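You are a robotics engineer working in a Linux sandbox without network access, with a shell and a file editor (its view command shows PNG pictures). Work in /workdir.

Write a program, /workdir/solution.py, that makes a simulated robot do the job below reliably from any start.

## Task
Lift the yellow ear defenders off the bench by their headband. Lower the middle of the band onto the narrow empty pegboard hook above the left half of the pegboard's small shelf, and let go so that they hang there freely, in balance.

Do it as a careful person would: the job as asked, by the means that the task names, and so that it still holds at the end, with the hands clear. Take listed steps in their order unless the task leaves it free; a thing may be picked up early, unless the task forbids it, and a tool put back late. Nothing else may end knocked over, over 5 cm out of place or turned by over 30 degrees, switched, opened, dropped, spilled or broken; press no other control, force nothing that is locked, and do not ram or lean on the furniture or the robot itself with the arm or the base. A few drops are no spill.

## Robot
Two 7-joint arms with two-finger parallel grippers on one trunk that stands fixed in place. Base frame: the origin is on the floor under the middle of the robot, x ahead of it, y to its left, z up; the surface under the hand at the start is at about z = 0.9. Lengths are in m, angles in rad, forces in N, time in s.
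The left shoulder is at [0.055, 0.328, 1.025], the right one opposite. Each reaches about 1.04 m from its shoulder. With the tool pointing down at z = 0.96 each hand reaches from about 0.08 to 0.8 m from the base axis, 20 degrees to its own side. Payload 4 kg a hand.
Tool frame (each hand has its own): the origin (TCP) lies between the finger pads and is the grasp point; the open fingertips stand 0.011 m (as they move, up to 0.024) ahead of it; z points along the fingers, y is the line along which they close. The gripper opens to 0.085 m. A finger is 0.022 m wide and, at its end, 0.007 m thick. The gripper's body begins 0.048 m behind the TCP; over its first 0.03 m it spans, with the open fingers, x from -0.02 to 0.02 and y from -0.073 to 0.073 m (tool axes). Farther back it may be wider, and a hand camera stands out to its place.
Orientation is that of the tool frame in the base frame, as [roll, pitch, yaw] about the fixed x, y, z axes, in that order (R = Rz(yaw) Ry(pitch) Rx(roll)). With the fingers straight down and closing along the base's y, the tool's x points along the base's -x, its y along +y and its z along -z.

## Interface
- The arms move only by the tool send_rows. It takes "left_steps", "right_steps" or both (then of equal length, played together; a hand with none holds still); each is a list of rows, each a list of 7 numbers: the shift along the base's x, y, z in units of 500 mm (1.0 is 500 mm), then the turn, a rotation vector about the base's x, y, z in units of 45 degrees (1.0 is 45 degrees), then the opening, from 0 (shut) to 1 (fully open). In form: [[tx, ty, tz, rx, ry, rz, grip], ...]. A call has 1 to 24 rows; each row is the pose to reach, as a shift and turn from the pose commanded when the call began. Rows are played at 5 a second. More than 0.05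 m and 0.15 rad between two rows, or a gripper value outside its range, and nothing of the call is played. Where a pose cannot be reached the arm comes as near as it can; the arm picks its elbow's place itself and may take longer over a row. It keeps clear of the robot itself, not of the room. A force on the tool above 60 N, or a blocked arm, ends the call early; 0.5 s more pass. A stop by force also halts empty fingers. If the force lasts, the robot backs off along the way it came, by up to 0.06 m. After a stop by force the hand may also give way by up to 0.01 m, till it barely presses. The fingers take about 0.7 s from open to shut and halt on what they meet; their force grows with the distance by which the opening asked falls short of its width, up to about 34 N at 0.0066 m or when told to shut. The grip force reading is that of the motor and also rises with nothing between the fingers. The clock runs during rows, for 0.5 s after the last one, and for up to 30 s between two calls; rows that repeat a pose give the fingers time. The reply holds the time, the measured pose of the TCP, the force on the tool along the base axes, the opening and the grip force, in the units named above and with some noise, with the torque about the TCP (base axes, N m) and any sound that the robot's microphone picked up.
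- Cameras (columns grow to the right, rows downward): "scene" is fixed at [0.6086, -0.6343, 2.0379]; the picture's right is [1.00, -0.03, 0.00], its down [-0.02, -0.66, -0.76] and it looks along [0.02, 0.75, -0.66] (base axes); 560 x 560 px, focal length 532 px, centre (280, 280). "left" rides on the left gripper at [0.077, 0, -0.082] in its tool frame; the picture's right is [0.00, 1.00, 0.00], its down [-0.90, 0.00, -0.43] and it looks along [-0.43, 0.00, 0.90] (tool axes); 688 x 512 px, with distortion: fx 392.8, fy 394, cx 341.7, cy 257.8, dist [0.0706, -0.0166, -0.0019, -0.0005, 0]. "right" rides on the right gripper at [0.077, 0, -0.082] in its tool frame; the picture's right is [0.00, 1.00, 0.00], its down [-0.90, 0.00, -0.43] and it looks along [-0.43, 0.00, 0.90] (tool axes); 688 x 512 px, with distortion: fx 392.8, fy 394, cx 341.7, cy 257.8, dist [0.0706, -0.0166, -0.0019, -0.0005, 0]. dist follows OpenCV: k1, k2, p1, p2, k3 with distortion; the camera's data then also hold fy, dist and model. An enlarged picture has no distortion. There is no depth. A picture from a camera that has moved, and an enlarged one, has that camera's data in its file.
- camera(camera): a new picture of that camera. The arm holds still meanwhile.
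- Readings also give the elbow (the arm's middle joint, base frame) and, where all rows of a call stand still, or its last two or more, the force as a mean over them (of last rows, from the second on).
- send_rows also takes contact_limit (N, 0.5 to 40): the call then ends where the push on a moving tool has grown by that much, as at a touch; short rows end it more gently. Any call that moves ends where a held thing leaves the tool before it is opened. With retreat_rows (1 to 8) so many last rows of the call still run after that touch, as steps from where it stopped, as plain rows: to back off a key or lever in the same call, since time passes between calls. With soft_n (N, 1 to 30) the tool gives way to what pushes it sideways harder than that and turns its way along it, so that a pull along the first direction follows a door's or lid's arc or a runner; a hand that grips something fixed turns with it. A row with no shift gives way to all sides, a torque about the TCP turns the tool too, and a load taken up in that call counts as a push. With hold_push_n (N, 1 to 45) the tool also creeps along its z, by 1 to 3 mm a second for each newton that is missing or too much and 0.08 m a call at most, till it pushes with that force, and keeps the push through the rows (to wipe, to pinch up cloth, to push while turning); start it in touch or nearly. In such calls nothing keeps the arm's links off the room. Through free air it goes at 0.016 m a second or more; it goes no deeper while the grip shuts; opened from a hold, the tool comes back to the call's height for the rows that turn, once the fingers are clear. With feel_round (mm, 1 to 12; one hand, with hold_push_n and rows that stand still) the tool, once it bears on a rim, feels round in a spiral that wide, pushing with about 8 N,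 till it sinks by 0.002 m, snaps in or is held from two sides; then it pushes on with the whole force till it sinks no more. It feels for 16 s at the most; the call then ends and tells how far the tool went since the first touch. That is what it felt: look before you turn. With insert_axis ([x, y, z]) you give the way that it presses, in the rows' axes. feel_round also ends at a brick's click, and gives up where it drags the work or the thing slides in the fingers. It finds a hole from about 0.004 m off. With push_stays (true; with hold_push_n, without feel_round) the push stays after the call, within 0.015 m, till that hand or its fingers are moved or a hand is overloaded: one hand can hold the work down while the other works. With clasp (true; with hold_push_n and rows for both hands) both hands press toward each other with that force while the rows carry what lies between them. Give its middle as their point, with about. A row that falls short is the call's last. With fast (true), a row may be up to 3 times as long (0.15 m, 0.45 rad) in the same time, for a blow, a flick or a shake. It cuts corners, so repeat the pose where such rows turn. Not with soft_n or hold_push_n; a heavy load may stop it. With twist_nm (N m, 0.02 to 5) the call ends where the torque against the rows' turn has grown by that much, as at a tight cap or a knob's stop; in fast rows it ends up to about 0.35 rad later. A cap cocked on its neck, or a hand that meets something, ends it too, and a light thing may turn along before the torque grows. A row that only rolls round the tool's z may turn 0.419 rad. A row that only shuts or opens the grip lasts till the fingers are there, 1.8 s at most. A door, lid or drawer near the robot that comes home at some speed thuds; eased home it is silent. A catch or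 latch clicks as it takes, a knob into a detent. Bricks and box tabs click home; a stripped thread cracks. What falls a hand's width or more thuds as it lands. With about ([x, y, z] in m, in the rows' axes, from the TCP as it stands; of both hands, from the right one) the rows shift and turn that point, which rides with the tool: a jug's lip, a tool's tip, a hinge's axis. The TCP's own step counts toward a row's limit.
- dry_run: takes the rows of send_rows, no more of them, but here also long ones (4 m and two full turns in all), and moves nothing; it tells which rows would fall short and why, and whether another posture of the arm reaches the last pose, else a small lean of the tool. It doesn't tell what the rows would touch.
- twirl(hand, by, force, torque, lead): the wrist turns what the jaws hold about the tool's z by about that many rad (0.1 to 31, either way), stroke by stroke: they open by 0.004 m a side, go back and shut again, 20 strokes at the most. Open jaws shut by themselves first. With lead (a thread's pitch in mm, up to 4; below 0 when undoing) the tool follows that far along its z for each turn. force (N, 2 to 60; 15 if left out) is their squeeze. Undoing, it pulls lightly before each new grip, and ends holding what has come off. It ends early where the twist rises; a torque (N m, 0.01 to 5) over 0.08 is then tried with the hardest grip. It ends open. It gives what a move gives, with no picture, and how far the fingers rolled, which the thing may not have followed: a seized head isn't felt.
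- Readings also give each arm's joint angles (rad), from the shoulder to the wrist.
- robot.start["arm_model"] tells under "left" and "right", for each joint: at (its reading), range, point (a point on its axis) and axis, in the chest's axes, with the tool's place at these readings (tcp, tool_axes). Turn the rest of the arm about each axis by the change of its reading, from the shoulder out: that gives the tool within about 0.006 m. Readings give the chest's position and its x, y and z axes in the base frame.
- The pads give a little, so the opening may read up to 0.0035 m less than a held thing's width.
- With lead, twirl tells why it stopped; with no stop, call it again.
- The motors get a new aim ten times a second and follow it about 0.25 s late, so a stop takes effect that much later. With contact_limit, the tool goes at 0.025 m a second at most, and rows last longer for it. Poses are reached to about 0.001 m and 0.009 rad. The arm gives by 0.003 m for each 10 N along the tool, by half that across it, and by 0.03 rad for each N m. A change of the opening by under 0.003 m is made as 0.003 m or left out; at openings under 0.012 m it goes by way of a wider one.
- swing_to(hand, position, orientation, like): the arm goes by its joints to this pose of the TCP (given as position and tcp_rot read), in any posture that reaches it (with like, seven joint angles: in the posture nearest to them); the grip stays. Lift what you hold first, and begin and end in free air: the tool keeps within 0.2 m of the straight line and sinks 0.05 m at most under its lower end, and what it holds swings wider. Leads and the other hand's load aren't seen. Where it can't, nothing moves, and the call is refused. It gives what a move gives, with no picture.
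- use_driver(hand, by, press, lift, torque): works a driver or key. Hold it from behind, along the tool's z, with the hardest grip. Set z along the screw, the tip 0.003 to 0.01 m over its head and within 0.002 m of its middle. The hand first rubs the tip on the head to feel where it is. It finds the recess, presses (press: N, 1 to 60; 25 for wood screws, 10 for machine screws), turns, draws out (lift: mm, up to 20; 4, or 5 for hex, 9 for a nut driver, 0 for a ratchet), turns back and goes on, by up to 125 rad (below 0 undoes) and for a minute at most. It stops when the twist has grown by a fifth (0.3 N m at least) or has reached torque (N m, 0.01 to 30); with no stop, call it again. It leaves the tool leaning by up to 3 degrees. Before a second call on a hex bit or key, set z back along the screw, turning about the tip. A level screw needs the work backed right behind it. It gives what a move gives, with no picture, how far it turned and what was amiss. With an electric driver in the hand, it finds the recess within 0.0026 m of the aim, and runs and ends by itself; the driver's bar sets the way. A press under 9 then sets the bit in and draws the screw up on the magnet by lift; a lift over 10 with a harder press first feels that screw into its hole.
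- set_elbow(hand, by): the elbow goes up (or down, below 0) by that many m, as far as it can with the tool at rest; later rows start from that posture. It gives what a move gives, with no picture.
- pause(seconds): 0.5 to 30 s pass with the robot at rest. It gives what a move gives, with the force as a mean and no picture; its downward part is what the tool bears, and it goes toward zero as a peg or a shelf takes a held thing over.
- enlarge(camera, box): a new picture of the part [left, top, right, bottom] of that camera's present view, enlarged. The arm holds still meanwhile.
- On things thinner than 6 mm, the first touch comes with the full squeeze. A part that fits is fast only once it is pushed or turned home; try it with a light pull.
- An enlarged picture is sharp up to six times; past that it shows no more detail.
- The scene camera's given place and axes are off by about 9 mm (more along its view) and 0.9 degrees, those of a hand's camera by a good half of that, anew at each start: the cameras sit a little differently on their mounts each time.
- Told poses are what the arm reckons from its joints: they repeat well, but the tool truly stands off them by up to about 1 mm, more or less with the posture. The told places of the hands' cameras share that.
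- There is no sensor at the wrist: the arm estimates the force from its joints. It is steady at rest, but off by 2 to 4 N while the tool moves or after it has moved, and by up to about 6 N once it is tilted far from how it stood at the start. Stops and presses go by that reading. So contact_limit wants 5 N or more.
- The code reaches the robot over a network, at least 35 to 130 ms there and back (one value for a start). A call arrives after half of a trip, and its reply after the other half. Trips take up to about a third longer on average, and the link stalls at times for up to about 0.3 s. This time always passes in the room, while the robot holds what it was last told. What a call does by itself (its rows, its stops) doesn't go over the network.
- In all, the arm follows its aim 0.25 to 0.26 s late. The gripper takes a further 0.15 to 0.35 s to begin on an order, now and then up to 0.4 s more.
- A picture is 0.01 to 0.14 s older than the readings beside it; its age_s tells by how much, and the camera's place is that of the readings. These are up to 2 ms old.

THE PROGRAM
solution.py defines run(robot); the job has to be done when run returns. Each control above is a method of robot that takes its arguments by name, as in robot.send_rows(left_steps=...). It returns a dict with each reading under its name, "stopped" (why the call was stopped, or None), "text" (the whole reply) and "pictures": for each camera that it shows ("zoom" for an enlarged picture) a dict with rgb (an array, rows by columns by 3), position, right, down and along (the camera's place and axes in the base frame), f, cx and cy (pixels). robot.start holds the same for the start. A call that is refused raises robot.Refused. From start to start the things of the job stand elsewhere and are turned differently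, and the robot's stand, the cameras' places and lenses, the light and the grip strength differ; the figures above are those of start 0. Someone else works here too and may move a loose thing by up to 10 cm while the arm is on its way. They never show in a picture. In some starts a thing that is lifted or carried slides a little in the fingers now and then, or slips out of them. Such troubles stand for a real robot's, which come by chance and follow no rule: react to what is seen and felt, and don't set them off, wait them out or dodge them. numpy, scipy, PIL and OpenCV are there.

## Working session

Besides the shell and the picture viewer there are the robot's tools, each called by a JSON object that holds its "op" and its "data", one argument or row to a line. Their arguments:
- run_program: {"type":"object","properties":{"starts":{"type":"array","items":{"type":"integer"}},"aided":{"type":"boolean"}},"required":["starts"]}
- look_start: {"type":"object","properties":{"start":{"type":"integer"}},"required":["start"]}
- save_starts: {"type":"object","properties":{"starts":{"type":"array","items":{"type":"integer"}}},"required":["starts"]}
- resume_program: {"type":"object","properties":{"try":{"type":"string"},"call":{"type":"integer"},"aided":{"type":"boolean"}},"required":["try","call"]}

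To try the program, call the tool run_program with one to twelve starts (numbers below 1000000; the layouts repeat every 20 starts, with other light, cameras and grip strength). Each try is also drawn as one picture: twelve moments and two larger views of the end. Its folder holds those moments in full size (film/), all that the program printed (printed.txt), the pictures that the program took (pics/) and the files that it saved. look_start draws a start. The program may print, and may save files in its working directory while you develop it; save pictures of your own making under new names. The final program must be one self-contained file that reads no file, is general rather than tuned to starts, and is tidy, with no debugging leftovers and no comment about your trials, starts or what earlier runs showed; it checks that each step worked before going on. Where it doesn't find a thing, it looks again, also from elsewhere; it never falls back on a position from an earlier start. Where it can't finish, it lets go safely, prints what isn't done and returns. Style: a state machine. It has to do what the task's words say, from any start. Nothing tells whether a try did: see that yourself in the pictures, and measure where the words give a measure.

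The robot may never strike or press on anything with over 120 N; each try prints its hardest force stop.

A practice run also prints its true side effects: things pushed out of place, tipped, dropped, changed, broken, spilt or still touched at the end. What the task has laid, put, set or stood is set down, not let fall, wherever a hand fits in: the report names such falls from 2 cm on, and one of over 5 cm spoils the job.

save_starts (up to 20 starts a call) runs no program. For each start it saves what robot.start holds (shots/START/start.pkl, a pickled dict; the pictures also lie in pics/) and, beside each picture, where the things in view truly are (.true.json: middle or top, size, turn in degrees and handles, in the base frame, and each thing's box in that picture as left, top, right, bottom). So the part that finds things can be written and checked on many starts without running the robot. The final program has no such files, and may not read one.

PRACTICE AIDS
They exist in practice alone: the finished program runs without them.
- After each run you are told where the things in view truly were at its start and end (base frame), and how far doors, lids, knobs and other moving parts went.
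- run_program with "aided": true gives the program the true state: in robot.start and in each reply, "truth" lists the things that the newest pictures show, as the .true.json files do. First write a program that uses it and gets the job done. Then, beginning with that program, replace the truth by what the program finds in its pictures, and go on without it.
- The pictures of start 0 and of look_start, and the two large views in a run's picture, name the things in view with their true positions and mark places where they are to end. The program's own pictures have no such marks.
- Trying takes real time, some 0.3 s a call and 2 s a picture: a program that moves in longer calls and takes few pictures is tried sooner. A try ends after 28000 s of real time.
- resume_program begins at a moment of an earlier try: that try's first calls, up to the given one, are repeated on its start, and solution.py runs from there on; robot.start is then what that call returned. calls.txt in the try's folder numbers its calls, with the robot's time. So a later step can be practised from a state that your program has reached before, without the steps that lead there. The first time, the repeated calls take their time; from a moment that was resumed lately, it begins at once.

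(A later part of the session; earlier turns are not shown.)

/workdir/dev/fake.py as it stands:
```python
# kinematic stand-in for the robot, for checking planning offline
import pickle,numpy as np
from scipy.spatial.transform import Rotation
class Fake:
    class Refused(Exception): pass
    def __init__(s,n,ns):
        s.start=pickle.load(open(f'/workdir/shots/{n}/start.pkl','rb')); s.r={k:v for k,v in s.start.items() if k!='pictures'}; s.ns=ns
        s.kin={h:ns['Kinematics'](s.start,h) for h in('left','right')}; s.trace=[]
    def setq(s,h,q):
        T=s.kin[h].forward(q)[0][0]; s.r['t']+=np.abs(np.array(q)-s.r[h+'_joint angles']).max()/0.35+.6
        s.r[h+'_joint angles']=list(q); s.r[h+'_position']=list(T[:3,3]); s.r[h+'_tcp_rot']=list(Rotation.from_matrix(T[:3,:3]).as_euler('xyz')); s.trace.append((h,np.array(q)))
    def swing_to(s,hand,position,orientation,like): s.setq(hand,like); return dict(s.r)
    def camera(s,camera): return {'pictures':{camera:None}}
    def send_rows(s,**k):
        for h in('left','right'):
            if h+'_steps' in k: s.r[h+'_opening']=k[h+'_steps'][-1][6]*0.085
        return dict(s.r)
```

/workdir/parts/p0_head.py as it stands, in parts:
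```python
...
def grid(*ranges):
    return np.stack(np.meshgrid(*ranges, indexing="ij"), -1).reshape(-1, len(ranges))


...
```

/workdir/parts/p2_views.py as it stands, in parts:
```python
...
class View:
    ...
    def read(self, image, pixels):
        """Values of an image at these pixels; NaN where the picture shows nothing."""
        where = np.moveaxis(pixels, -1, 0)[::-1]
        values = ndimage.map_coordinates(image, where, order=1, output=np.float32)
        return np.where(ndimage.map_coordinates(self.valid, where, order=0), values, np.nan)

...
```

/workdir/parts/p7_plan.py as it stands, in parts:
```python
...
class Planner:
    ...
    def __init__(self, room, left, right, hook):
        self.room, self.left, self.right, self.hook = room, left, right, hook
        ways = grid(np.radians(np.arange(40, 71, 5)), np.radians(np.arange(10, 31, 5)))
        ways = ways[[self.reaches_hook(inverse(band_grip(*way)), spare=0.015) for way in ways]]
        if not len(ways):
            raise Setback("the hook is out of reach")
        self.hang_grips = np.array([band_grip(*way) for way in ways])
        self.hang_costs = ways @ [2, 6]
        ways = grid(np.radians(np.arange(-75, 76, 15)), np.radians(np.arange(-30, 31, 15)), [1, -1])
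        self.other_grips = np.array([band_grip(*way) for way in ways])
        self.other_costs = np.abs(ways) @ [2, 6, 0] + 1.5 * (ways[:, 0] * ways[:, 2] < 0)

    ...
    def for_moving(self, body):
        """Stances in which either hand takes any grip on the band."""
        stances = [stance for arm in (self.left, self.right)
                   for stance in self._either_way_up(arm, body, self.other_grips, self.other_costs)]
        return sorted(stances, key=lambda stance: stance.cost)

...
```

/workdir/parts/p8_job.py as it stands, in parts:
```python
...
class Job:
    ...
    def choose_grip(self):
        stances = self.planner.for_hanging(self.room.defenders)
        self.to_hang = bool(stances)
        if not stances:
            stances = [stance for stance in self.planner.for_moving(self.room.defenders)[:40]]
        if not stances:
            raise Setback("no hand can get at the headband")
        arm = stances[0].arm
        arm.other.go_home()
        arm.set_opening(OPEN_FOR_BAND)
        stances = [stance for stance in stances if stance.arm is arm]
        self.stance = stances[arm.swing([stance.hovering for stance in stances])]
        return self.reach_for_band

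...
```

```bash
cd /workdir; cat parts/p2_views.py parts/p4_shapes.py parts/p5_defenders.py parts/p6_room.py
```

```text
# ------------------------------------------------------------------ pictures

class Camera:
    """What is learnt about one camera: how it sits on its mount, and its colour cast."""

    def __init__(self, name):
        self.name = name
        self.mount = np.eye(4)
        self.cast = np.zeros(2)


class View:
    """One picture, free of distortion. `hands` are spheres whose pixels are ignored."""

    def __init__(self, camera, picture, hands):
        self.camera = camera
        axes = np.column_stack([picture["right"], picture["down"], picture["along"]])
        self.told = make_pose(picture["position"], Rotation.from_matrix(axes).as_matrix())
        self.play = np.eye(4)  # by how much the arm stood off its told pose
        self.focal = np.array([picture["f"], picture.get("fy", picture["f"])], float)
        self.centre = np.array([picture["cx"], picture["cy"]], float)
        rgb = np.ascontiguousarray(picture["rgb"], np.uint8)
        self.size = np.array(rgb.shape[1::-1])
        valid = np.ones(rgb.shape[:2], np.uint8)
        if "dist" in picture:
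            matrix = np.eye(3)
            matrix[:2, :2], matrix[:2, 2] = np.diag(self.focal), self.centre
            rgb, valid = (cv2.undistort(image, matrix, np.array(picture["dist"], float))
                          for image in (rgb, valid))
        self.valid = cv2.erode(valid, np.ones((7, 7)), borderValue=0) > 0
        self.valid &= ~self._covered_by(hands)
        logs = np.log(cv2.GaussianBlur(rgb.astype(np.float32), (0, 0), 0.7) + 8)
        self.light = logs.mean(2)
        self.raw_tint = -np.diff(logs, axis=2)

    def _covered_by(self, spheres):
        covered = np.zeros(self.size[::-1], np.uint8)
        centres = place(inverse(self.pose), spheres[:, :3])
        angles = np.linspace(0, 2 * np.pi, 16)
        for centre, radius in zip(centres, spheres[:, 3] + 0.006):
            if centre[2] > radius + 0.005:
                across = axes_from(centre, AHEAD + 0.1 * LEFT)[:, :2]
                rim = centre + radius * np.column_stack([np.cos(angles), np.sin(angles)]) @ across.T
                pixels = rim[:, :2] / rim[:, 2:] * self.focal + self.centre
                cv2.fillConvexPoly(covered, np.clip(pixels, -9999, 9999).astype(np.int32), 1)
        return covered > 0

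    @property
    def pose(self):
        return self.told @ self.play @ self.camera.mount

    @property
    def eye(self):
        return self.pose[:3, 3]

    @property
    def tint(self):
        """Log ratios of red to green and of green to blue; both are zero on grey."""
        return np.moveaxis(self.raw_tint - self.camera.cast, 2, 0)

    def project(self, points):
        local = (points - self.eye) @ self.pose[:3, :3]
        return local[..., :2] / np.maximum(local[..., 2:], 1e-3) * self.focal + self.centre

    def rays(self, pixels):
        flat = (np.atleast_2d(pixels) - self.centre) / self.focal
        return unit(np.column_stack([flat, np.ones(len(flat))]) @ self.pose[:3, :3].T)

    def pixels_per_metre(self, point):
        return self.focal[0] / max((point - self.eye) @ self.pose[:3, 2], 0.05)

    def read(self, image, pixels):
        """Values of an image at these pixels; NaN where the picture shows nothing."""
        where = np.moveaxis(pixels, -1, 0)[::-1]
        values = ndimage.map_coordinates(image, where, order=1, output=np.float32)
        return np.where(ndimage.map_coordinates(self.valid, where, order=0), values, np.nan)

    def pick(self, image, pixels):
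        """Values of an image at the nearest pixels; beyond its rim, those of the rim."""
        u, v = np.moveaxis(np.clip(pixels + 0.5, 0, self.size - 1).astype(int), -1, 0)
        return image[v, u]

    def sample(self, image, points):
        return self.read(image, self.project(points))

    def soft(self, image):
        """A colour map, blurred, with NaN where the picture shows nothing."""
        return blur_seen(np.where(self.valid, image, np.nan), 2)

    def yellow(self):
        red, green = self.tint
        return expit((green - 0.45) / 0.05) * expit((0.42 - red) / 0.04) * expit(red / 0.04)

    def grey(self):
        return expit((0.17 - np.abs(self.tint.sum(0))) / 0.035)

    def dark_grey(self):
        return self.grey() * expit((np.log(125) - self.light) / 0.12)

    def red(self):
        """Red things, with the labels and knobs on them."""
        return ndimage.binary_fill_holes(self.tint[0] > 0.5).astype(np.float32)

    def wood(self):
        red, green = self.tint
        return expit((0.17 - np.hypot(red - 0.19, green - 0.19)) / 0.02)


def mean_seen(values, axis=0, least=1):
    """Mean that leaves out NaN; NaN where fewer than `least` values remain."""
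    seen = np.isfinite(values)
    count = seen.sum(axis)
    return np.where(count >= least, np.where(seen, values, 0).sum(axis) / np.maximum(count, 1), np.nan)


def median_seen(values, unseen=np.nan):
    """Median over the first axis that leaves out NaN."""
    return np.ma.median(np.ma.masked_invalid(values), axis=0).filled(unseen)


def blur_seen(image, sigma):
    """Gaussian blur that leaves NaN out, and in place."""
    seen = np.isfinite(image)
    total, weight = (cv2.GaussianBlur(part.astype(np.float32), (0, 0), sigma)
                     for part in (np.where(seen, image, 0), seen))
    return np.where(seen, total / np.maximum(weight, 1e-6), np.nan)


# ------------------------------------------------------------------ shapes in pictures

OTHER, GREY, COLOURED = range(3)
Outline = namedtuple("Outline", "points normals colours painted")
Sighting = namedtuple("Sighting", "pose quality")


class Shape:
    """A thing of known shape: convex parts, each either grey or coloured."""

    def __init__(self, parts, colours):
        self.parts, self.colours = parts, np.array(colours)
        self.vertices = np.vstack(parts)
        self.middle = (self.vertices.min(0) + self.vertices.max(0)) / 2

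    def _ranges(self, eye):
        return np.array([np.linalg.norm(part.mean(0) - eye) for part in self.parts])

    def nudged(self, pose, six):
        """The pose shifted, and turned about the thing's middle, in base axes; also for stacks."""
        poses = np.tile(pose, six.shape[:-1] + (1, 1))
        poses[..., :3, :3] = turn(six[..., 3:]) @ pose[:3, :3]
        return shifted(poses, six[..., :3] + place(pose, self.middle) - place(poses, self.middle))

    def outline(self, view, pose):
        """The borders that a picture should show: points of the shape, with outward normals."""
        order = np.argsort(-self._ranges(place(inverse(pose), view.eye)))
        layers = np.zeros(view.valid.shape, np.uint8)
        spacing = max(4, 0.003 * view.pixels_per_metre(pose[:3, 3]))
        samples = []
        for layer, index in enumerate(order, 1):
            pixels = np.clip(view.project(place(pose, self.parts[index])), -2000, 2000)
            hull = cv2.convexHull(pixels.astype(np.float32), returnPoints=False)[:, 0]
            cv2.fillConvexPoly(layers, np.int32(np.round(16 * pixels[hull])), layer, shift=4)
            hull = np.append(hull, hull[0])
            corners, sides = self.parts[index][hull], np.diff(pixels[hull], axis=0)
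            lengths = np.linalg.norm(sides, axis=1, keepdims=True) + 1e-9
            ends = np.cumsum(lengths)
            along = np.arange(spacing / 2, ends[-1], spacing)
            k = np.searchsorted(ends, along)
            points = corners[k + 1] - (ends[k] - along)[:, None] / lengths[k] * (corners[k + 1] - corners[k])
            normals = sides[k, ::-1] * [1, -1] / lengths[k]
            samples.append(np.column_stack([points, normals, np.full(len(k), layer)]))
        points, normals, own = np.split(np.vstack(samples), [3, 5], axis=1)
        own = own[:, 0].astype(int)
        colours = np.append(OTHER, self.colours[order])
        pixels = view.project(place(pose, points))
        inside, outside = (view.pick(layers, pixels + step * normals) for step in (-1.5, 2.5))
        shown = (colours[inside] == colours[own]) & (colours[outside] != colours[own]) & (outside < own)
        return Outline(points[shown], normals[shown], colours[own[shown]], colours[layers])

    def search(self, views, maps, guess, spread, rounds=3):
        """The pose near a guess at whose outline the colours change most.

        `maps` holds, for each view, a map of the grey parts' colour and one of the others'.
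        """
        rng = np.random.default_rng(0)
        for size in 0.5 ** np.arange(rounds):
            poses = self.nudged(guess, np.vstack([np.zeros(6), rng.normal(size=(400, 6)) * spread * size]))
            total, count = np.zeros(len(poses)), 1
            for view, images in zip(views, maps):
                points, normals, colours, _ = (part[::2] for part in self.outline(view, guess))
                pixels = view.project(place(poses, points))
                step = 0.0035 * view.pixels_per_metre(guess[:3, 3]) * normals
                for colour, image in zip((GREY, COLOURED), images):
                    mine = colours == colour
                    inside, outside = (view.pick(image, pixels[:, mine] + way * step[mine]) for way in (-1, 1))
                    total += np.nansum(inside - outside, axis=1)
                count += len(points)
            guess = poses[total.argmax()]
        return Sighting(guess, total.max() / count)

    def _borders(self, view, pose, reach):
        """Outline points, their normals, the picture's borders along those, and their strength."""
        points, normals, colours, painted = self.outline(view, pose)
        pixels = view.project(place(pose, points))
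        seen = view.pick(view.valid, pixels - 3 * normals) & view.pick(view.valid, pixels + 3 * normals)
        points, normals, colours, pixels = (part[seen] for part in (points, normals, colours, pixels))
        scale = view.pixels_per_metre(pose[:3, 3])
        reach = max(reach * scale, 3)
        offsets = np.arange(-reach - 3, reach + 3, 0.5)
        across = pixels[:, None] + offsets[:, None] * normals[:, None]
        chances = colour_chances(view, painted, int(0.02 * scale))
        profiles = np.where(colours[:, None] == GREY, *(view.read(image, across) for image in chances[1:]))
        drops = np.nan_to_num(ndimage.correlate1d(profiles, np.sign(np.arange(6, -7, -1)) / 6, mode="nearest"))
        best = (drops * np.exp(-0.5 * (offsets / reach) ** 2)).argmax(1)
        return points, normals, pixels + offsets[best, None] * normals, drops[np.arange(len(best)), best]

    def fit(self, views, guess, spread=(0.004,) * 3 + (0.04,) * 3):
        """Draw a pose onto the pictures' borders; its quality is the share of the outline that fits."""
        def misfit(six):
            pose = self.nudged(guess, six)
            return np.concatenate([((view.project(place(pose, points)) - targets) * normals).sum(1)
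                                   / (0.7 + 0.0007 * view.pixels_per_metre(guess[:3, 3]))
                                   for view, (points, normals, targets, _) in zip(views, clear)])

        six = np.zeros(6)
        for reach in (0.008, 0.006, 0.004, 0.003, 0.002, 0.002):
            borders = [self._borders(view, self.nudged(guess, six), reach) for view in views]
            clear = [[part[border[3] > 0.4] for part in border] for border in borders]
            if sum(len(border[0]) for border in clear) < 25:
                return Sighting(guess, 0)
            six = robust_fit(misfit, np.array(spread), 2, six)
        fitting = (np.abs(misfit(six)) < 1.2).sum()
        return Sighting(self.nudged(guess, six), fitting / sum(len(border[0]) for border in borders))


def colour_chances(view, painted, margin):
    """Each pixel's chance of each colour class, learnt from where a shape is now painted."""
    sizes = np.array([16, 32, 32])
    features = np.dstack([view.light, *view.tint])
    bins = np.clip(((features - [2.5, -0.3, -0.3]) / [0.2, 0.04, 0.05]).astype(int), 0, sizes - 1)
    bins = np.ravel_multi_index(np.moveaxis(bins, 2, 0), sizes)
    near = view.valid & (cv2.dilate(painted.astype(np.uint8), np.ones((2 * margin + 1,) * 2)) > 0)
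    shares = []
    for colour in (OTHER, GREY, COLOURED):
        region = near & (cv2.erode((painted == colour).astype(np.uint8), np.ones((3, 3))) > 0)
        counts = np.bincount(bins[region], minlength=sizes.prod()).reshape(sizes).astype(np.float32)
        shares.append(ndimage.gaussian_filter(counts, 0.7).ravel() / max(counts.sum(), 1) + 1e-6)
    return (np.array(shares) / sum(shares))[:, bins]


def best_of(sightings):
    return max(sightings, key=lambda seen: seen.quality)


# ------------------------------------------------------------------ ear defenders

# Their frame: origin in the middle of the band's arc, x across the cups, y to the band's middle.
BAND_RADII = np.array([0.0539, 0.0556, 0])
BAND_HALF_THICKNESS, BAND_HALF_WIDTH, BAND_END = 0.0029, 0.0171, 1.947
BAND_MIDDLE = np.array([0, BAND_RADII[1] - BAND_HALF_THICKNESS, 0])  # on its inner face
CUPS_MIDDLE = np.array([0, -0.0826, 0])
CUP_RADII = np.array([0, 0.0493, 0.0403])
CUSHION_RINGS = (0.0127, 0.815), (0.0169, 1), (0.0282, 1)  # x and scale
SHELL_RINGS = (0.0282, 1), (0.035, 1.009), (0.0519, 0.877), (0.0622, 0.473)
LYING_FLAT, LYING_ON_A_CUP = turn([-0.175, 0, 0]), turn([0, np.pi / 2, 0])
TURNED_OVER = make_pose(np.zeros(3), turn([0, np.pi, 0]))  # which leaves their shape the same
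GOOD_FIT, FAIR_FIT = 0.72, 0.55


def band_point(angle):
    """Point of the band's middle line, at an angle from its middle towards -x."""
    return BAND_RADII * [-np.sin(angle), np.cos(angle), 0]


class Defenders(Shape):
    """A dark band, and two cups with a dark cushion and a yellow shell each."""

    def __init__(self):
        def section(angle):
            width = BAND_HALF_WIDTH * (1 if abs(angle) < BAND_END else 0.35)
            outward = BAND_HALF_THICKNESS * unit(band_point(angle))
            return [band_point(angle) + i * a * outward + j * b * width * UP
                    for a, b in ((1, 0.85), (0.4, 1)) for i in (-1, 1) for j in (-1, 1)]

        sections = [section(angle) for angle in np.linspace(-BAND_END, BAND_END, 19)]
        band = [np.array(first + second) for first, second in zip(sections, sections[1:])]
        oval = CUP_RADII * [(0, np.cos(a), np.sin(a)) for a in np.linspace(0, 2 * np.pi, 28, endpoint=False)]
        cups = [np.vstack([CUPS_MIDDLE + side * x * AHEAD + scale * oval for x, scale in rings])
                for side in (-1, 1) for rings in (CUSHION_RINGS, SHELL_RINGS)]
        super().__init__(band + cups, [GREY] * len(band) + [GREY, COLOURED] * 2)
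        self.cup_spheres = grid([-0.028, 0.028], CUPS_MIDDLE[1] + np.array([-0.01, 0.01]), [0], [0.041])
        band_spheres = [(*band_point(angle), 0.017) for angle in np.linspace(-BAND_END, BAND_END, 9)]
        self.spheres = np.vstack([self.cup_spheres, band_spheres])

    def _ranges(self, eye):
        """A shell hides its cushion only from an eye outside their common face."""
        ranges = super()._ranges(eye)
        for cushion, side in ((-4, -1), (-2, 1)):
            ranges[cushion] = ranges[cushion + 1] + 1e-4 * np.sign(side * eye[0] - SHELL_RINGS[0][0])
        return ranges

    def resting(self, cups_at, yaw, lying=LYING_FLAT):
        axes = turn(yaw * UP) @ lying
        position = cups_at - axes @ CUPS_MIDDLE
        position[2] = BENCH_Z - (self.vertices @ axes[2]).min()
        return make_pose(position, axes)

    @staticmethod
    def _maps(views):
        return [(view.soft(view.dark_grey()), view.soft(view.yellow())) for view in views]

    def follow(self, views, guess, shift, angle):
        """Find them again, within about this shift and angle of a guess."""
        seen = self.fit(views, guess)
        if seen.quality > GOOD_FIT:
            return seen
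        rough = self.search(views, self._maps(views), guess, np.repeat([shift, angle], 3), rounds=4)
        return best_of([seen, self.fit(views, rough.pose)])

    def settled(self, views, seen):
        """The pose of a sighting; where it is nearly flat on the bench, fitted as quite so."""
        pose = seen.pose if seen.pose[2, 2] > 0 else seen.pose @ TURNED_OVER
        flat = self.resting(place(pose, CUPS_MIDDLE), np.arctan2(pose[1, 0], pose[0, 0]))
        shift, angle = apart(pose, flat)
        if shift > 0.012 or angle > 0.15:
            return pose
        lying = self.fit(views, flat, (0.004, 0.004, 1e-5, 1e-5, 1e-5, 0.04))
        return lying.pose if lying.quality > seen.quality - 0.12 else pose

    def find_on_bench(self, views):
        """Look for them anywhere on the bench, starting from the yellowest places."""
        spots = grid(np.arange(0.15, 0.88, 0.01), np.arange(-0.6, 0.6, 0.01), [BENCH_Z + 0.05])
        yellowness = np.nan_to_num(np.fmin.reduce([
            view.sample(cv2.GaussianBlur(view.yellow(), (0, 0), 20), spots) for view in views]))
        maps, best = self._maps(views), Sighting(None, 0)
        for _ in range(3):
            if yellowness.max() < 0.08:
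                break
            spot = spots[yellowness.argmax()]
            yellowness[np.linalg.norm(spots - spot, axis=1) < 0.08] = 0
            for lying in (LYING_FLAT, LYING_ON_A_CUP):
                rough = [self.search(views, maps, self.resting(spot, yaw, lying), [0.018, 0.018, 0, 0, 0, 0.2])
                         for yaw in np.arange(12) * np.pi / 6]
                for start in sorted(rough, key=lambda seen: -seen.quality)[:2]:
                    best = best_of([best, self.follow(views, start.pose, 0.012, 0.25)])
                    if best.quality > GOOD_FIT:
                        return best
        return best


DEFENDERS = Defenders()


# ------------------------------------------------------------------ bench

# Shapes of the bench's fittings: boxes about the middle of the foot, in the room's axes.
PRESS_BODY = np.array([[(-0.072, -0.080, 0), (0.072, 0.080, 0.028)],
                       [(0.070, -0.040, 0), (0.158, 0.040, 0.035)],
                       [(0.084, -0.022, 0), (0.142, 0.022, 0.190)],
                       [(-0.014, -0.026, 0.120), (0.142, 0.026, 0.190)]])
PRESS_RAM_AND_LEVER = np.array([[(-0.012, -0.015, 0), (0.060, 0.015, 0.280)],
                                [(-0.020, 0.020, 0.100), (0.025, 0.065, 0.240)],
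                                [(0.034, -0.028, 0.190), (0.090, 0.028, 0.280)],
                                [(0.034, -0.014, 0.190), (0.090, 0.014, 0.475)]])
SEALER_BODY = np.array([[(-0.062, -0.060, 0), (0.060, 0.060, 0.040)],
                        [(-0.030, -0.060, 0), (0.060, 0.060, 0.095)]])
SEALER_SWITCH_AND_PAD = np.array([[(-0.085, -0.025, 0), (-0.030, 0.025, 0.085)],
                                  [(-0.020, -0.040, 0), (0.060, 0.040, 0.112)]])
FAR = 3.0
SMALL_THINGS = 0.025  # height of what lies about on the bench
# From the board's plane: tools at the back of the bench, sockets and plugs, shelf and hooks.
ALONG_THE_WALL = np.array([[(-0.105, -FAR, 0), (FAR, FAR, BENCH_Z + 0.095)],
                           [(-0.06, -FAR, 0), (FAR, FAR, FAR)],
                           [(-0.105, -FAR, BENCH_Z + 0.44), (FAR, FAR, FAR)]])
UNSEEN_SIDES = np.array([[(0.45, 0.45, 0), (FAR, FAR, BENCH_Z + 0.25)],
                         [(0.45, -FAR, 0), (FAR, -0.45, BENCH_Z + 0.25)]])


class Room:
    """What the arms keep out of, in axes squared to the pegboard, and where the bench is bare."""

    CELL = 0.005

    def __init__(self):
        # Until the room has been surveyed, the hands stay near the trunk or high up.
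        self.frame = np.eye(4)
        self.wall = 0.8
        self.fittings = np.array([[(0.52, -FAR, 0), (FAR, FAR, BENCH_Z + 0.52)],
                                  [(0.1, -FAR, 0), (FAR, FAR, BENCH_Z + 0.1)]])
        self.defenders = None  # their pose, while no hand holds them
        self.xs, self.ys = np.arange(0.2, 0.9, self.CELL), np.arange(-0.5, 0.5, self.CELL)
        self.margins = None

    def set_wall(self, board):
        self.frame = make_pose(np.zeros(3), board.frame[:3, :3])
        self.wall = place(inverse(self.frame), board.frame[:3, 3])[0]

    def fixed_gap(self, spheres):
        """Gap to all that stands on the bench or hangs on the wall."""
        boxes = np.vstack([self.fittings, UNSEEN_SIDES, ALONG_THE_WALL + self.wall * AHEAD])
        return box_gap(moved_spheres(inverse(self.frame), spheres), boxes)

    def gap(self, spheres):
        """Gap to everything, with the bench's top and the defenders."""
        gap = np.minimum(self.fixed_gap(spheres), height_over_bench(spheres) - SMALL_THINGS)
        if self.defenders is None:
            return gap
        return np.minimum(gap, sphere_gap(spheres, moved_spheres(self.defenders, DEFENDERS.spheres)))

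    def _locate(self, views, colour, body, name):
        """Where a fitting of this colour and shape stands free on the bench."""
        def share(points):
            points = place(self.frame, feet[:, None] + points)
            seen = [view.sample(image, points) for view, image in zip(views, maps)]
            return np.nan_to_num(seen, nan=0.5).mean((0, 2))

        maps = [view.soft(colour(view)) for view in views]
        feet = grid(np.arange(0.35, self.wall - 0.1, 0.012), np.arange(-0.42, 0.42, 0.012), [BENCH_Z])
        within = np.vstack([grid(*np.linspace(low, high, 4).T) for low, high in body])
        front, right = body[0, 0, :2] - 0.04
        around = np.vstack([grid(np.linspace(front, 0, 5), [right, -right], [0]),
                            grid([front], np.linspace(right, -right, 8), [0])])
        scores = share(within) - 0.6 * share(around)
        if scores.max() < 0.5:
            raise Setback(f"the {name} was not found")
        shape = Shape([grid(*box.T) for box in body], [GREY] * len(body))
        seen = shape.search(views, [[image] for image in maps], self.frame @ make_pose(feet[scores.argmax()]),
                            [0.015, 0.015, 0, 0, 0, 0])
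        return place(inverse(self.frame), seen.pose[:3, 3])

    def find_fittings(self, views):
        press = self._locate(views, View.grey, PRESS_BODY, "rivet press")
        sealer = self._locate(views, View.red, SEALER_BODY, "heat sealer")
        self.fittings = np.vstack([press + PRESS_BODY, press + PRESS_RAM_AND_LEVER,
                                   sealer + SEALER_BODY, sealer + SEALER_SWITCH_AND_PAD])

    def chart_bare(self, views):
        """Note where the bench shows bare wood, or only the defenders lie."""
        cells = place(self.frame, grid(self.xs, self.ys, [BENCH_Z]))
        bare = np.fmax.reduce([view.sample(view.wood(), cells) for view in views]) > 0.5
        bare |= cKDTree(place(self.defenders, DEFENDERS.vertices)[:, :2]).query(cells[:, :2])[0] < 0.025
        taken = ndimage.binary_opening(~bare.reshape(len(self.xs), -1), [[1, 1]], border_value=1)
        self.margins = ndimage.distance_transform_edt(~taken) * self.CELL

    def bare_margin(self, points):
        """Distance from under these points to anything that lies on the bench."""
        where = (place(inverse(self.frame), points)[..., :2] - [self.xs[0], self.ys[0]]) / self.CELL
        return ndimage.map_coordinates(self.margins, np.moveaxis(where, -1, 0), order=1)


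def height_over_bench(spheres):
    return (spheres[..., 2] - spheres[..., 3]).min(-1) - BENCH_Z
```

```bash
cd /workdir; cat parts/p3_board.py; cat dev/wrap.py; cat dev/build.sh; cat dev/ns.py
```

```text
# ------------------------------------------------------------------ pegboard

MOUNT_SPREAD = [0.003, 0.003, 0.005, 0.006, 0.006, 0.006]
PLAY_SPREAD = [0.0006] * 3 + [0.001] * 3
HOLE_NOISE = 0.0004

# A hook's seat is the top of its wire where the band is to rest, this far off the board.
SEAT_DEPTH = 0.05
HOOK_WIRE = np.vstack([np.linspace([0.036, 0, -0.004], [-0.022, 0, -0.001], 10),
                       np.linspace([-0.026, 0, 0.003], [-0.030, 0, 0.014], 4)])


def find_holes(view):
    """Pixels of round dark spots."""
    spots = [cv2.GaussianBlur(view.light, (0, 0), 1.8 * s) - cv2.GaussianBlur(view.light, (0, 0), s)
             for s in (2.0, 3.2)]
    strength = np.maximum(*spots)
    gy, gx = np.gradient(strength)
    (gyy, gxy), gxx = np.gradient(gy), np.gradient(gx, axis=1)
    determinant = gxx * gyy - gxy ** 2
    peaks = ((strength == cv2.dilate(strength, np.ones((7, 7)))) & (strength > 0.07)
             & (determinant > 0.15 * (gxx + gyy) ** 2) & ndimage.binary_erosion(view.valid, iterations=8))
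    v, u = np.nonzero(peaks)
    du = (gxy * gy - gyy * gx)[peaks] / determinant[peaks]
    dv = (gxy * gx - gxx * gy)[peaks] / determinant[peaks]
    return np.column_stack([u + np.clip(du, -1, 1), v + np.clip(dv, -1, 1)])


def common_holes(first, second, offset, tolerance):
    """Index pairs of holes that two sets share, allowing for one common offset."""
    pairs = cKDTree(first).sparse_distance_matrix(cKDTree(second), offset + tolerance, output_type="ndarray")
    if len(pairs):
        gaps = first[pairs["i"]] - second[pairs["j"]]
        votes = cKDTree(gaps).query_ball_point(gaps, tolerance, return_length=True)
        pairs = pairs[np.linalg.norm(gaps - gaps[votes.argmax()], axis=1) < tolerance]
    return pairs["i"], pairs["j"]


class Board:
    """The pegboard's plane. Fitting it to the holes also calibrates the cameras."""

    def __init__(self):
        self.views, self.holes = [], []
        self.frame = np.eye(4)  # x into the board, y along it to the left, z up
        self.chart = np.empty((0, 2))  # y and z of the holes that several pictures show

    def add(self, view):
        self.views.append(view)
        self.holes.append(find_holes(view))

    def _on_board(self, view, pixels):
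        eye, rays = place(inverse(self.frame), view.eye), view.rays(pixels) @ self.frame[:3, :3]
        return (eye - eye[0] * rays / np.maximum(rays[:, :1], 0.05))[:, 1:]

    def _spots(self):
        return [self._on_board(view, holes) for view, holes in zip(self.views, self.holes)]

    def _matches(self, offset, tolerance):
        spots = self._spots()
        matches = [(i, j, *common_holes(spots[i], spots[j], offset, tolerance))
                   for i, j in itertools.combinations(range(len(spots)), 2)]
        return [match for match in matches if len(match[2]) >= 12]

    def locate(self):
        """Sweep a plane through the room to where the pictures agree best."""
        def shared(distance):
            self.frame = make_pose(distance * AHEAD)
            return sum(len(match[2]) for match in self._matches(0.012, 0.003))

        distances = np.arange(0.65, 1.15, 0.006)
        counts = ndimage.uniform_filter1d([float(shared(d)) for d in distances], 3)
        if shared(distances[counts.argmax()]) < 150:
            raise Setback("the pegboard was not found")
        self.calibrate(0.02)

    def calibrate(self, offset=0.008):
        """Fit the board's plane, the cameras' mounts and each picture's place together."""
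        cameras = list(dict.fromkeys(view.camera for view in self.views))
        spread = np.concatenate([[1.0, 0.05], np.tile(MOUNT_SPREAD, len(cameras)),
                                 np.tile(PLAY_SPREAD, len(self.views))])

        def misfit(x):
            self.frame = make_pose(x[0] * AHEAD, turn(x[1] * UP))
            nudges = [nudge(six) for six in x[2:].reshape(-1, 6)]
            for camera, mount in zip(cameras, nudges):
                camera.mount = mount
            for view, play in zip(self.views, nudges[len(cameras):]):
                view.play = play
            spots = self._spots()
            noise = [HOLE_NOISE * (x[0] - view.eye[0]) for view in self.views]
            return np.concatenate([(spots[i][a] - spots[j][b]).ravel() / (noise[i] + noise[j])
                                   for i, j, a, b in matches])

        poses = [camera.mount for camera in cameras] + [view.play for view in self.views]
        x = np.concatenate([[self.frame[0, 3], self.frame[1, 0]]]
                           + [np.concatenate(difference(np.eye(4), pose)) for pose in poses])
        for window, tolerance in ((offset, 0.004), (0.002, 0.002)):
            matches = self._matches(window, tolerance)
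            if not matches:
                raise Setback("the pictures of the pegboard share no holes")
            x = robust_fit(misfit, spread, 3, x)
            errors = np.abs(misfit(x))
        if len(errors) < 300 or np.median(errors) > 1.5:
            raise Setback("the pictures of the pegboard do not agree")
        spots = self._spots()
        self.chart = np.vstack([(spots[i][a] + spots[j][b]) / 2 for i, j, a, b in matches])
        for camera in cameras:
            self._balance(camera)

    def _balance(self, camera):
        """Take the board between its holes for white."""
        between = place(self.frame, np.insert(self.chart + 0.012, 0, 0, axis=1))
        tints = [[view.sample(channel, between) for channel in np.moveaxis(view.raw_tint, 2, 0)]
                 for view in self.views if view.camera is camera]
        camera.cast = np.nanmedian(np.hstack(tints), axis=1)

    def register(self, view):
        """Correct a later picture's place by the charted holes that it shows."""
        holes = find_holes(view)
        chart = self.chart[np.unique(np.round(self.chart / 0.004), axis=0, return_index=True)[1]]
        seen, charted = common_holes(self._on_board(view, holes), chart, 0.006, 0.003)
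        noise = 2 * HOLE_NOISE * (self.frame[0, 3] - view.eye[0])

        def misfit(six):
            view.play = nudge(six)
            return (self._on_board(view, holes[seen]) - chart[charted]).ravel() / noise

        if len(set(seen)) >= 12:
            view.play = nudge(robust_fit(misfit, 2 * np.array(PLAY_SPREAD), 3))


class Relief:
    """What stands off the board: its pictures, less the pattern that they share."""

    STEP = 0.001

    def __init__(self, board):
        self.frame = board.frame
        ahead = board.chart[np.abs(board.chart[:, 0]) < 0.45]
        self.low, self.high = np.percentile(ahead, [0.2, 99.8], axis=0)
        self.ys, self.zs = (np.arange(low, high, self.STEP) for low, high in zip(self.low, self.high))
        points = place(self.frame, grid([0], self.ys, self.zs)).reshape(len(self.ys), -1, 3)
        flat = np.array([view.sample(view.light, points) for view in board.views])
        flat -= np.nanmedian(flat, axis=(1, 2), keepdims=True)
        rest = flat - median_seen(flat)
        self.maps = np.array([r - blur_seen(np.clip(r, -0.25, 0.25), 25) for r in rest])
        self.eyes = [place(inverse(self.frame), view.eye) for view in board.views]

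    def _behind(self, maps, points):
        """Each map's values where its camera sees these points (board axes)."""
        values = []
        for image, eye in zip(maps, self.eyes):
            spots = eye[1:] + (points[..., 1:] - eye[1:]) * eye[0] / (eye[0] - points[..., :1])
            where = np.moveaxis((spots - self.low) / self.STEP, -1, 0)
            values.append(ndimage.map_coordinates(image, where, order=1, cval=np.nan))
        return np.array(values)

    def shelf(self):
        """Right end, left end and height of the largest long ledge."""
        unlike = np.nan_to_num(mean_seen(np.abs(self.maps), least=2))
        ledges = ndimage.binary_opening(cv2.blur(unlike, (25, 25))[::4, ::4] > 0.04, np.ones((75, 3)))
        labels, count = ndimage.label(ledges)
        if not count:
            raise Setback("the pegboard's shelf was not found")
        along, height = max(ndimage.find_objects(labels), key=lambda box: ledges[box].sum())
        return self.ys[4 * along.start], self.ys[4 * along.stop - 4], self.zs[4 * height.stop - 4]

    def _wire_score(self, seats):
        """How fully a hook's wire, darker than the board, shows at these seats."""
        darker = np.clip(-self.maps / 0.15, 0, 1)
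        return np.nan_to_num(mean_seen(self._behind(darker, seats[:, None] + HOOK_WIRE), least=2)).mean(1)

    def _clutter(self, seat):
        """Largest filled share of the room beside and under a hook: a twin wire, or a tool."""
        marks = [blur_seen(np.clip(np.abs(image) / 0.15, 0, 1), 1.5) for image in self.maps]
        beside = [HOOK_WIRE + side * LEFT for side in np.arange(-0.04, 0.041, 0.002) if abs(side) > 0.012]
        under = [np.linspace([x, y, -0.015], [x, y, -0.08], len(HOOK_WIRE))
                 for x, y in grid(np.arange(-0.03, 0.045, 0.005), [-0.006, 0, 0.006])]
        return median_seen(self._behind(marks, seat + np.array(beside + under)), unseen=1).mean(1).max()

    def hook(self):
        """Seat of the empty one-wire hook above the shelf's left half, with the board's axes."""
        right, left, height = self.shelf()
        seats = grid([-SEAT_DEPTH], np.arange((right + left) / 2, left, 0.002),
                     np.arange(height + 0.08, self.high[1], 0.002))
        scores = self._wire_score(seats)
        found = []
        while scores.max(initial=0) > 0.4:
            seat, score = seats[scores.argmax()], scores.max()
            scores[np.linalg.norm(seats - seat, axis=1) < 0.035] = 0
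            found.append((score * (1 - self._clutter(seat)) ** 2, seat))
        merit, seat = max(found, key=lambda pair: pair[0], default=(0, None))
        if merit < 0.17:
            raise Setback("no narrow empty hook was found above the shelf's left half")
        nearby = seat + grid([0], *[np.arange(-0.004, 0.0041, 0.00025)] * 2)
        weights = np.exp(self._wire_score(nearby) / 0.02)
        return make_pose(place(self.frame, weights @ nearby / weights.sum()), self.frame[:3, :3])




# ---- development wrapper
import pickle, time
LOG = []
_view0 = Job._view
def _view(self, arm):
    r = self.robot.camera(camera=arm.name); picture = r["pictures"][arm.name]
    hands = np.vstack([self.left.hand(), self.right.hand()])
    v = View(self.cameras[arm.name], picture, hands); v.k = len(LOG)
    LOG.append(dict(kind='view', state=self.now, name=arm.name, pic=picture, hands=hands, view=v, truth=r.get('truth')))
    return v
Job._view = _view
_fit0 = Shape.fit
def _fit(self, views, guess, *a):
    s = _fit0(self, views, guess, *a)
    LOG.append(dict(kind='fit', views=[v.k for v in views], guess=guess, pose=s.pose, q=s.quality))
    d = difference(guess, s.pose)
    say('   fit', [v.k for v in views], 'q%.2f' % s.quality, (d[0] * 1000).round(1), np.degrees(d[1]).round(1))
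    return s
Shape.fit = _fit
SAID = []
def say(*a): SAID.append(' '.join(str(x) for x in a))
_uf = Arm.upward_force
def _uf2(self):
    f = _uf(self); say('   Fz', f, self.tool[2, 3]); return f
Arm.upward_force = _uf2
_take0 = Arm._take
def _take(self, reply):
    extra = [l for l in reply['text'].split('\n') if any(w in l.lower() for w in ('sound', 'heard', 'thud', 'short', 'slip'))]
    if reply['stopped'] or extra: say('   !!', reply['stopped'], extra)
    LOG.append(dict(kind='move', t=reply['t'], name=self.name, q=reply[self.name + '_joint angles'], o=reply[self.name + '_opening'], F=reply[self.name + '_contact_force']))
    return _take0(self, reply)
Arm._take = _take
def _wrap(name):
    f = getattr(Job, name)
    def g(self):
        self.now = name; c = time.process_time()
        try:
            return f(self)
        except Exception as e:
            say('   EXC', repr(e)); raise
        finally:
            say(name, 't=%.0f' % self.readings['t'], 'cpu %.1f' % (time.process_time() - c),
                (self.arm.name, self.to_hang, round(self.arm.opening, 4), self.arm.posture.round(1).tolist()) if self.stance else '',
                self.hook[:3, 3].round(4) if name == 'survey_hook' else '',
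                (self._seat_error(self.room.defenders) * 1000).round(1) if name == 'inspect' and self.room.defenders is not None else '')
    g.__name__ = name; setattr(Job, name, g)
for _n in 'survey_board survey_hook survey_bench choose_grip reach_for_band grasp lift set_down carry line_up pass_tip lower release inspect retake recover give_up'.split():
    _wrap(_n)
def run(robot):
    job = Job(robot)
    try:
        job.run()
    finally:
        for e in LOG:
            if 'view' in e:
                v = e.pop('view'); e['play'] = v.play; e['mount'] = v.camera.mount; e['cast'] = v.camera.cast
        pickle.dump((LOG, dict(hook=job.hook, fittings=job.room.fittings, margins=job.room.margins, chart=job.board.chart, frame=job.board.frame)), open('log.pkl', 'wb'))
        open('said.txt', 'w').write('\n'.join(SAID) + '\n')
#!/bin/bash
cd /workdir
if [ "$1" = final ]; then cat parts/p*.py > solution.py; else cat parts/p*.py dev/wrap.py > solution.py; fi
python -m py_compile solution.py && wc -l solution.py
import glob,pickle,json,time,os
for _f in sorted(glob.glob('/workdir/parts/p*.py')): exec(compile(open(_f).read(),_f,'exec'))
from PIL import Image
np.set_printoptions(precision=4,suppress=True,linewidth=170)
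def hands_of(rd):
    return np.vstack([moved_spheres(make_pose(rd[h+'_position'],Rotation.from_euler('xyz',rd[h+'_tcp_rot']).as_matrix()),hand_spheres(rd[h+'_opening'])) for h in('left','right')])
def survey(n):
    log,st=pickle.load(open(f'/workdir/runs/005_start{n}/views.pkl','rb')); cams={h:Camera(h) for h in('left','right')}
    V=[]
    for tag,h,p,rd in log:
        v=View(cams[h],p,hands_of(rd)); v.tag=tag; v.pic=p; V.append(v)
    return V,cams,st
def undist(v):
    p=v.pic
    if 'dist' not in p: return p['rgb'].copy()
    return cv2.undistort(p['rgb'],np.array([[p['f'],0,p['cx']],[0,p['fy'],p['cy']],[0,0,1]]),np.array(p['dist']))
def sheet(ims,cols,scale=1,name='/workdir/m0.png'):
    h=max(i.shape[0] for i in ims); w=max(i.shape[1] for i in ims); W=np.zeros((h*((len(ims)+cols-1)//cols),w*cols,3),np.uint8)
    for k,i in enumerate(ims):
        if i.ndim==2: i=np.dstack([i]*3)
        W[k//cols*h:][:i.shape[0],k%cols*w:k%cols*w+i.shape[1]]=np.clip(np.nan_to_num(i),0,255)
    Image.fromarray(cv2.resize(W,None,fx=scale,fy=scale,interpolation=cv2.INTER_AREA)).save(name)
def boarded(n,near=True):
    V,cams,st=survey(n); B=Board()
    for v in V:
        if v.tag=='far': B.add(v)
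    B.locate()
    if near:
        for v in V:
            if v.tag=='near': B.add(v)
        B.calibrate()
    return B,V,st
def true_def(st):
    for t in st['truth']:
        if 'yellow' in t['name'] or ('ear' in t['name'] and 'handles' in t and t['centre'][2]<1.1): return t
def drawn(v,pose=None,boxes=(),crop=None):
    im=undist(v).copy()
    if pose is not None:
        o=DEFENDERS.outline(v,pose)
        for u,c in zip(v.project(place(pose,o.points)),o.colours): cv2.circle(im,tuple(np.int32(u.round())),0 if crop else 1,(0,255,0) if c==1 else (255,0,255),-1)
    for lo,hi in boxes:
        c=v.project(grid(*np.array([lo,hi]).T))
        for i,j in itertools.combinations(range(8),2):
            if bin(i^j).count('1')==1: cv2.line(im,tuple(np.int32(c[i])),tuple(np.int32(c[j])),(0,255,255),1)
    if crop:
        u=v.project(place(pose,CUPS_MIDDLE/2)); w=crop*v.pixels_per_metre(pose[:3,3]); s=200/w
        im=cv2.warpAffine(im,np.array([[s,0,200-s*u[0]],[0,s,200-s*u[1]]]),(400,400))
    return im
```

```bash
cd /workdir; python - <<'E'
p='parts/p7_plan.py'; s=open(p).read()
s=s.replace("ways = grid(np.radians(np.arange(-75, 76, 15)), np.radians(np.arange(-30, 31, 15)), [1, -1])","ways = grid(np.radians(np.arange(-90, 91, 10)), np.radians(np.arange(-30, 31, 10)), [1, -1])")
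open(p,'w').write(s)
p='parts/p8_job.py'; s=open(p).read()
s=s.replace("stances = [stance for stance in self.planner.for_moving(self.room.defenders)[:40]]","stances = self.planner.for_moving(self.room.defenders)")
open(p,'w').write(s)
E
cd dev; time python t11.py
```

```text
0 102.0 r(0, 0, -1) c-1.2 gap0.054 cpu0.7 t15 | put [ 0.56 -0.04] 60 cpu1.2 t5 | l(55, 15, 1) c3.9 gap0.098 cpu0.1 t15 | carry cpu0.0 t11 [-1.9 -0.3 -1.9  1.1 -0.3  0.2  0.6] | [True]
1 80.0 r(0, 0, -1) c-0.7 gap0.049 cpu0.7 t15 | put [ 0.56 -0.04] 60 cpu0.6 t4 | l(55, 15, 1) c3.9 gap0.098 cpu0.2 t15 | carry cpu0.0 t11 [-1.9 -0.3 -1.9  1.1 -0.3  0.2  0.6] | [True]
2 -139.0 r(-80, -20, -1) c5.8 gap0.014 cpu0.4 t15 | put [ 0.52 -0.06] 0 cpu0.6 t9 | l(55, 15, 1) c2.6 gap0.043 cpu0.2 t19 | carry cpu0.0 t7 [-1.9 -0.3 -1.9  1.1 -0.3  0.2  0.6] | [True]
3 55.0 l(55, 15, 1) c4.7 gap0.066 cpu0.1 t17 | carry cpu0.5 t9 [ 1.1  0.1  0.7  1.1  1.   0.3 -0.4] | [True]
4 -135.0 r(-90, -20, -1) c5.7 gap0.029 cpu0.4 t16 | put [ 0.52 -0.06] 0 cpu0.7 t9 | l(55, 15, 1) c2.6 gap0.043 cpu0.2 t19 | carry cpu0.0 t7 [-1.9 -0.3 -1.9  1.1 -0.3  0.2  0.6] | [True]
5 -13.0 l(90, 10, -1) c8.3 gap0.023 cpu0.3 t21 | put [ 0.52 -0.06] 0 cpu0.7 t2 | l(55, 15, 1) c1.9 gap0.043 cpu0.1 t9 | carry cpu0.3 t5 [ 0.7  0.1  0.3  1.1  1.2  0.3 -0.5] | [True]
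6 179.0 r(-90, 0, -1) c3.5 gap0.022 cpu0.7 t15 | put [0.56 0.  ] 60 cpu1.0 t15 | l(60, 10, 1) c2.7 gap0.095 cpu0.2 t19 | carry cpu0.0 t7 [-0.4  0.2 -1.1  1.1  1.4  0.6 -0.6] | [True]
7 4.0 l(55, 15, 1) c2.4 gap0.038 cpu0.2 t14 | carry cpu0.4 t5 [ 0.7  0.1  0.3  1.1  1.2  0.3 -0.5] | [True]
8 -49.0 r(-70, -30, -1) c5.5 gap0.053 cpu0.5 t17 | put [0.52 0.  ] 0 cpu0.6 t3 | l(70, 10, 1) c2.4 gap0.042 cpu0.2 t19 | carry cpu0.5 t7 [-0.3  0.2 -1.   1.1  1.5  0.6 -0.8] | [True]
9 -99.0 l(65, 25, 1) c4.5 gap0.043 cpu0.2 t17 | carry cpu0.4 t7 [ 0.6  0.1  0.2  1.3 -0.7 -0.4  1.2] | [True]
10 106.0 r(0, 0, -1) c-1.2 gap0.068 cpu0.7 t15 | put [ 0.56 -0.04] 60 cpu1.0 t5 | l(55, 15, 1) c3.9 gap0.098 cpu0.2 t15 | carry cpu0.0 t11 [-1.9 -0.3 -1.9  1.1 -0.3  0.2  0.6] | [True]
11 -84.0 l(55, 15, 1) c2.8 gap0.048 cpu0.2 t17 | carry cpu0.4 t5 [ 1.2  0.2  0.9  1.1  0.9  0.2 -0.3] | [True]
12 172.0 r(-40, -20, -1) c3.6 gap0.026 cpu0.6 t15 | put [ 0.54 -0.06] -60 cpu1.0 t9 | l(55, 15, 1) c4.0 gap0.027 cpu0.9 t23 | carry cpu0.3 t5 [ 0.7  0.1  0.3  1.1  1.2  0.3 -0.5] | [True]
13 85.0 r(0, 0, -1) c-1.0 gap0.077 cpu0.8 t16 | put [ 0.56 -0.04] 60 cpu1.1 t5 | l(55, 15, 1) c3.9 gap0.098 cpu0.2 t15 | carry cpu0.1 t11 [-1.9 -0.3 -1.9  1.1 -0.3  0.2  0.6] | [True]
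14 176.0 r(-50, -20, -1) c2.8 gap0.038 cpu0.7 t15 | put [ 0.54 -0.06] -60 cpu0.6 t9 | l(55, 15, 1) c4.0 gap0.027 cpu0.9 t22 | carry cpu0.4 t5 [ 0.7  0.1  0.3  1.1  1.2  0.3 -0.5] | [True]
15 79.0 l(60, 10, 1) c4.4 gap0.074 cpu0.2 t17 | carry cpu0.3 t10 [ 1.3  0.1  1.1  1.1  0.5  0.3 -0.1] | [True]
16 118.0 r(0, 0, -1) c-1.2 gap0.058 cpu0.7 t15 | put [ 0.56 -0.04] 60 cpu1.0 t5 | l(55, 15, 1) c3.9 gap0.098 cpu0.1 t15 | carry cpu0.0 t11 [-1.9 -0.3 -1.9  1.1 -0.3  0.2  0.6] | [True]
17 -116.0 l(65, 20, 1) c3.9 gap0.042 cpu0.1 t18 | carry cpu0.4 t6 [ 1.5  0.3  1.5  1.3 -0.1 -0.1  0.3] | [True]
18 -86.0 l(60, 20, 1) c3.7 gap0.040 cpu0.1 t17 | carry cpu0.4 t6 [ 1.5  0.2  1.4  1.3  0.1 -0.   0.2] | [True]
19 33.0 l(55, 15, 1) c3.1 gap0.046 cpu0.2 t16 | carry cpu0.4 t7 [ 1.1  0.2  0.7  1.1  1.   0.3 -0.4] | [True]
real	0m36.180s
user	0m33.976s
sys	0m2.289s
```

```bash
cd /workdir; dev/build.sh; ls runs
```

```text
1595 solution.py
002_start0
003_start0
004_start11
005_start1
005_start10
005_start15
005_start16
005_start5
005_start6
```

{"op": "run_program", "data": {
  "starts": [11,0],
  "aided": true
}}

```text
start 11: the program ran to its end; ended at 148 s after 82 calls; force stops 0; side effects: none; picture: runs/006_start11/film.png
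truly, at the start (base frame, m): ear defenders middle [0.504, -0.06, 0.941], turned -84.0 degrees; bottom second west pegboard hook top [0.828, 0.064, 1.603], turned -90.0 degrees; copper rivet middle [0.351, 0.322, 0.908], turned 90.0 degrees; copper rivet middle [0.35, 0.361, 0.908], turned 90.0 degrees; parts tray middle [0.33, 0.32, 0.909], turned -90.0 degrees; copper rivet middle [0.351, 0.28, 0.908], turned 90.0 degrees; rope length middle [0.43, -0.32, 0.905]; copper rivet middle [0.309, 0.318, 0.908], turned 90.0 degrees; copper rivet middle [0.309, 0.361, 0.908], turned 90.0 degrees; copper rivet middle [0.308, 0.281, 0.908], turned 90.0 degrees; rope length middle [0.29, -0.32, 0.905]; rivet press ram middle [0.55, 0.16, 1.079], slid to -0.0 (shut 0.0, open 0.066); rope end sealer power switch middle [0.57, -0.212, 0.945], turned to -0.0 degrees (shut 0.0, open 90.0); salt-crusted hinge middle [0.37, 0.54, 0.914], turned -90.0 degrees; rivet press lever middle [0.605, 0.16, 1.263], turned to -0.0 degrees (shut 0.0, open 76.0); leather strap middle [0.347, 0.07, 0.902], turned -92.0 degrees
truly, at the end (base frame, m): ear defenders middle [0.82, 0.064, 1.517], turned -90.0 degrees; bottom second west pegboard hook top [0.828, 0.064, 1.603], turned -90.0 degrees; adjustable spanner middle [0.864, 0.139, 1.707], turned -175.0 degrees; cross screwdriver middle [0.831, -0.165, 1.51], turned -42.0 degrees; spanner middle [0.86, 0.319, 1.722], turned 168.0 degrees; rivet press lever middle [0.605, 0.16, 1.263], turned to -0.0 degrees (shut 0.0, open 76.0); ratchet middle [0.863, -0.241, 1.713], turned -180.0 degrees
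truly, parts that move: rivet press ram slides from 0 (shut) to 66 (open) mm: -0 at the start, -0 to -0 on the way, -0 at the end; rope end sealer power switch turns from 0 (shut) to 90 (open) degrees: -0 at the start, -0 to -0 on the way, -0 at the end; rivet press lever turns from 0 (shut) to 76 (open) degrees: -0 at the start, -0 to -0 on the way, -0 at the end; frame bench fourth drawer slides from 0 (shut) to 320 (open) mm: 0 at the start, 0 to 0 on the way, 0 at the end; bench vice jaw slides from -20 (shut) to 31 (open) mm: -0 at the start, -0 to -0 on the way, -0 at the end
Done: the defenders hang on the hook, 1.1 mm off the band's middle.

start 0: the program ran to its end; ended at 479 s after 253 calls; force stops 0; side effects: none; picture: runs/006_start0/film.png
truly, at the start (base frame, m): ear defenders middle [0.587, -0.041, 0.941], turned 102.0 degrees; bottom second west pegboard hook top [0.828, 0.064, 1.603], turned -90.0 degrees; copper rivet middle [0.351, 0.322, 0.908], turned 90.0 degrees; copper rivet middle [0.35, 0.361, 0.908], turned 90.0 degrees; parts tray middle [0.33, 0.32, 0.909], turned -90.0 degrees; copper rivet middle [0.351, 0.28, 0.908], turned 90.0 degrees; rope length middle [0.43, -0.32, 0.905]; copper rivet middle [0.309, 0.318, 0.908], turned 90.0 degrees; copper rivet middle [0.309, 0.361, 0.908], turned 90.0 degrees; copper rivet middle [0.308, 0.281, 0.908], turned 90.0 degrees; rope length middle [0.29, -0.32, 0.905]; rivet press ram middle [0.55, 0.16, 1.079], slid to -0.0 (shut 0.0, open 0.066); rope end sealer power switch middle [0.57, -0.212, 0.945], turned to -0.0 degrees (shut 0.0, open 90.0); salt-crusted hinge middle [0.37, 0.54, 0.914], turned -90.0 degrees; rivet press lever middle [0.605, 0.16,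 1.263], turned to -0.0 degrees (shut 0.0, open 76.0); ultrasonic cleaner lid middle [0.639, 0.56, 1.062], turned to -0.0 degrees (shut 0.0, open 100.0)
truly, at the end (base frame, m): ear defenders middle [0.82, 0.064, 1.517], turned -90.0 degrees; bottom second west pegboard hook top [0.828, 0.064, 1.603], turned -90.0 degrees; adjustable spanner middle [0.864, 0.139, 1.707], turned -175.0 degrees; cross screwdriver middle [0.831, -0.165, 1.51], turned -42.0 degrees; spanner middle [0.86, 0.319, 1.722], turned 168.0 degrees; rivet press lever middle [0.605, 0.16, 1.263], turned to -0.0 degrees (shut 0.0, open 76.0); ratchet middle [0.863, -0.241, 1.713], turned -180.0 degrees
truly, parts that move: rivet press ram slides from 0 (shut) to 66 (open) mm: -0 at the start, -0 to -0 on the way, -0 at the end; rope end sealer power switch turns from 0 (shut) to 90 (open) degrees: -0 at the start, -0 to -0 on the way, -0 at the end; rivet press lever turns from 0 (shut) to 76 (open) degrees: -0 at the start, -0 to -0 on the way, -0 at the end; ultrasonic cleaner lid turns from 0 (shut) to 100 (open) degrees: -0 at the start, -0 to -0 on the way, -0 at the end
grasp: the band is not between the fingers
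grasp: the band is not between the fingers
grasp: the band is not between the fingers
Done: the defenders hang on the hook, 0.5 mm off the band's middle.
```

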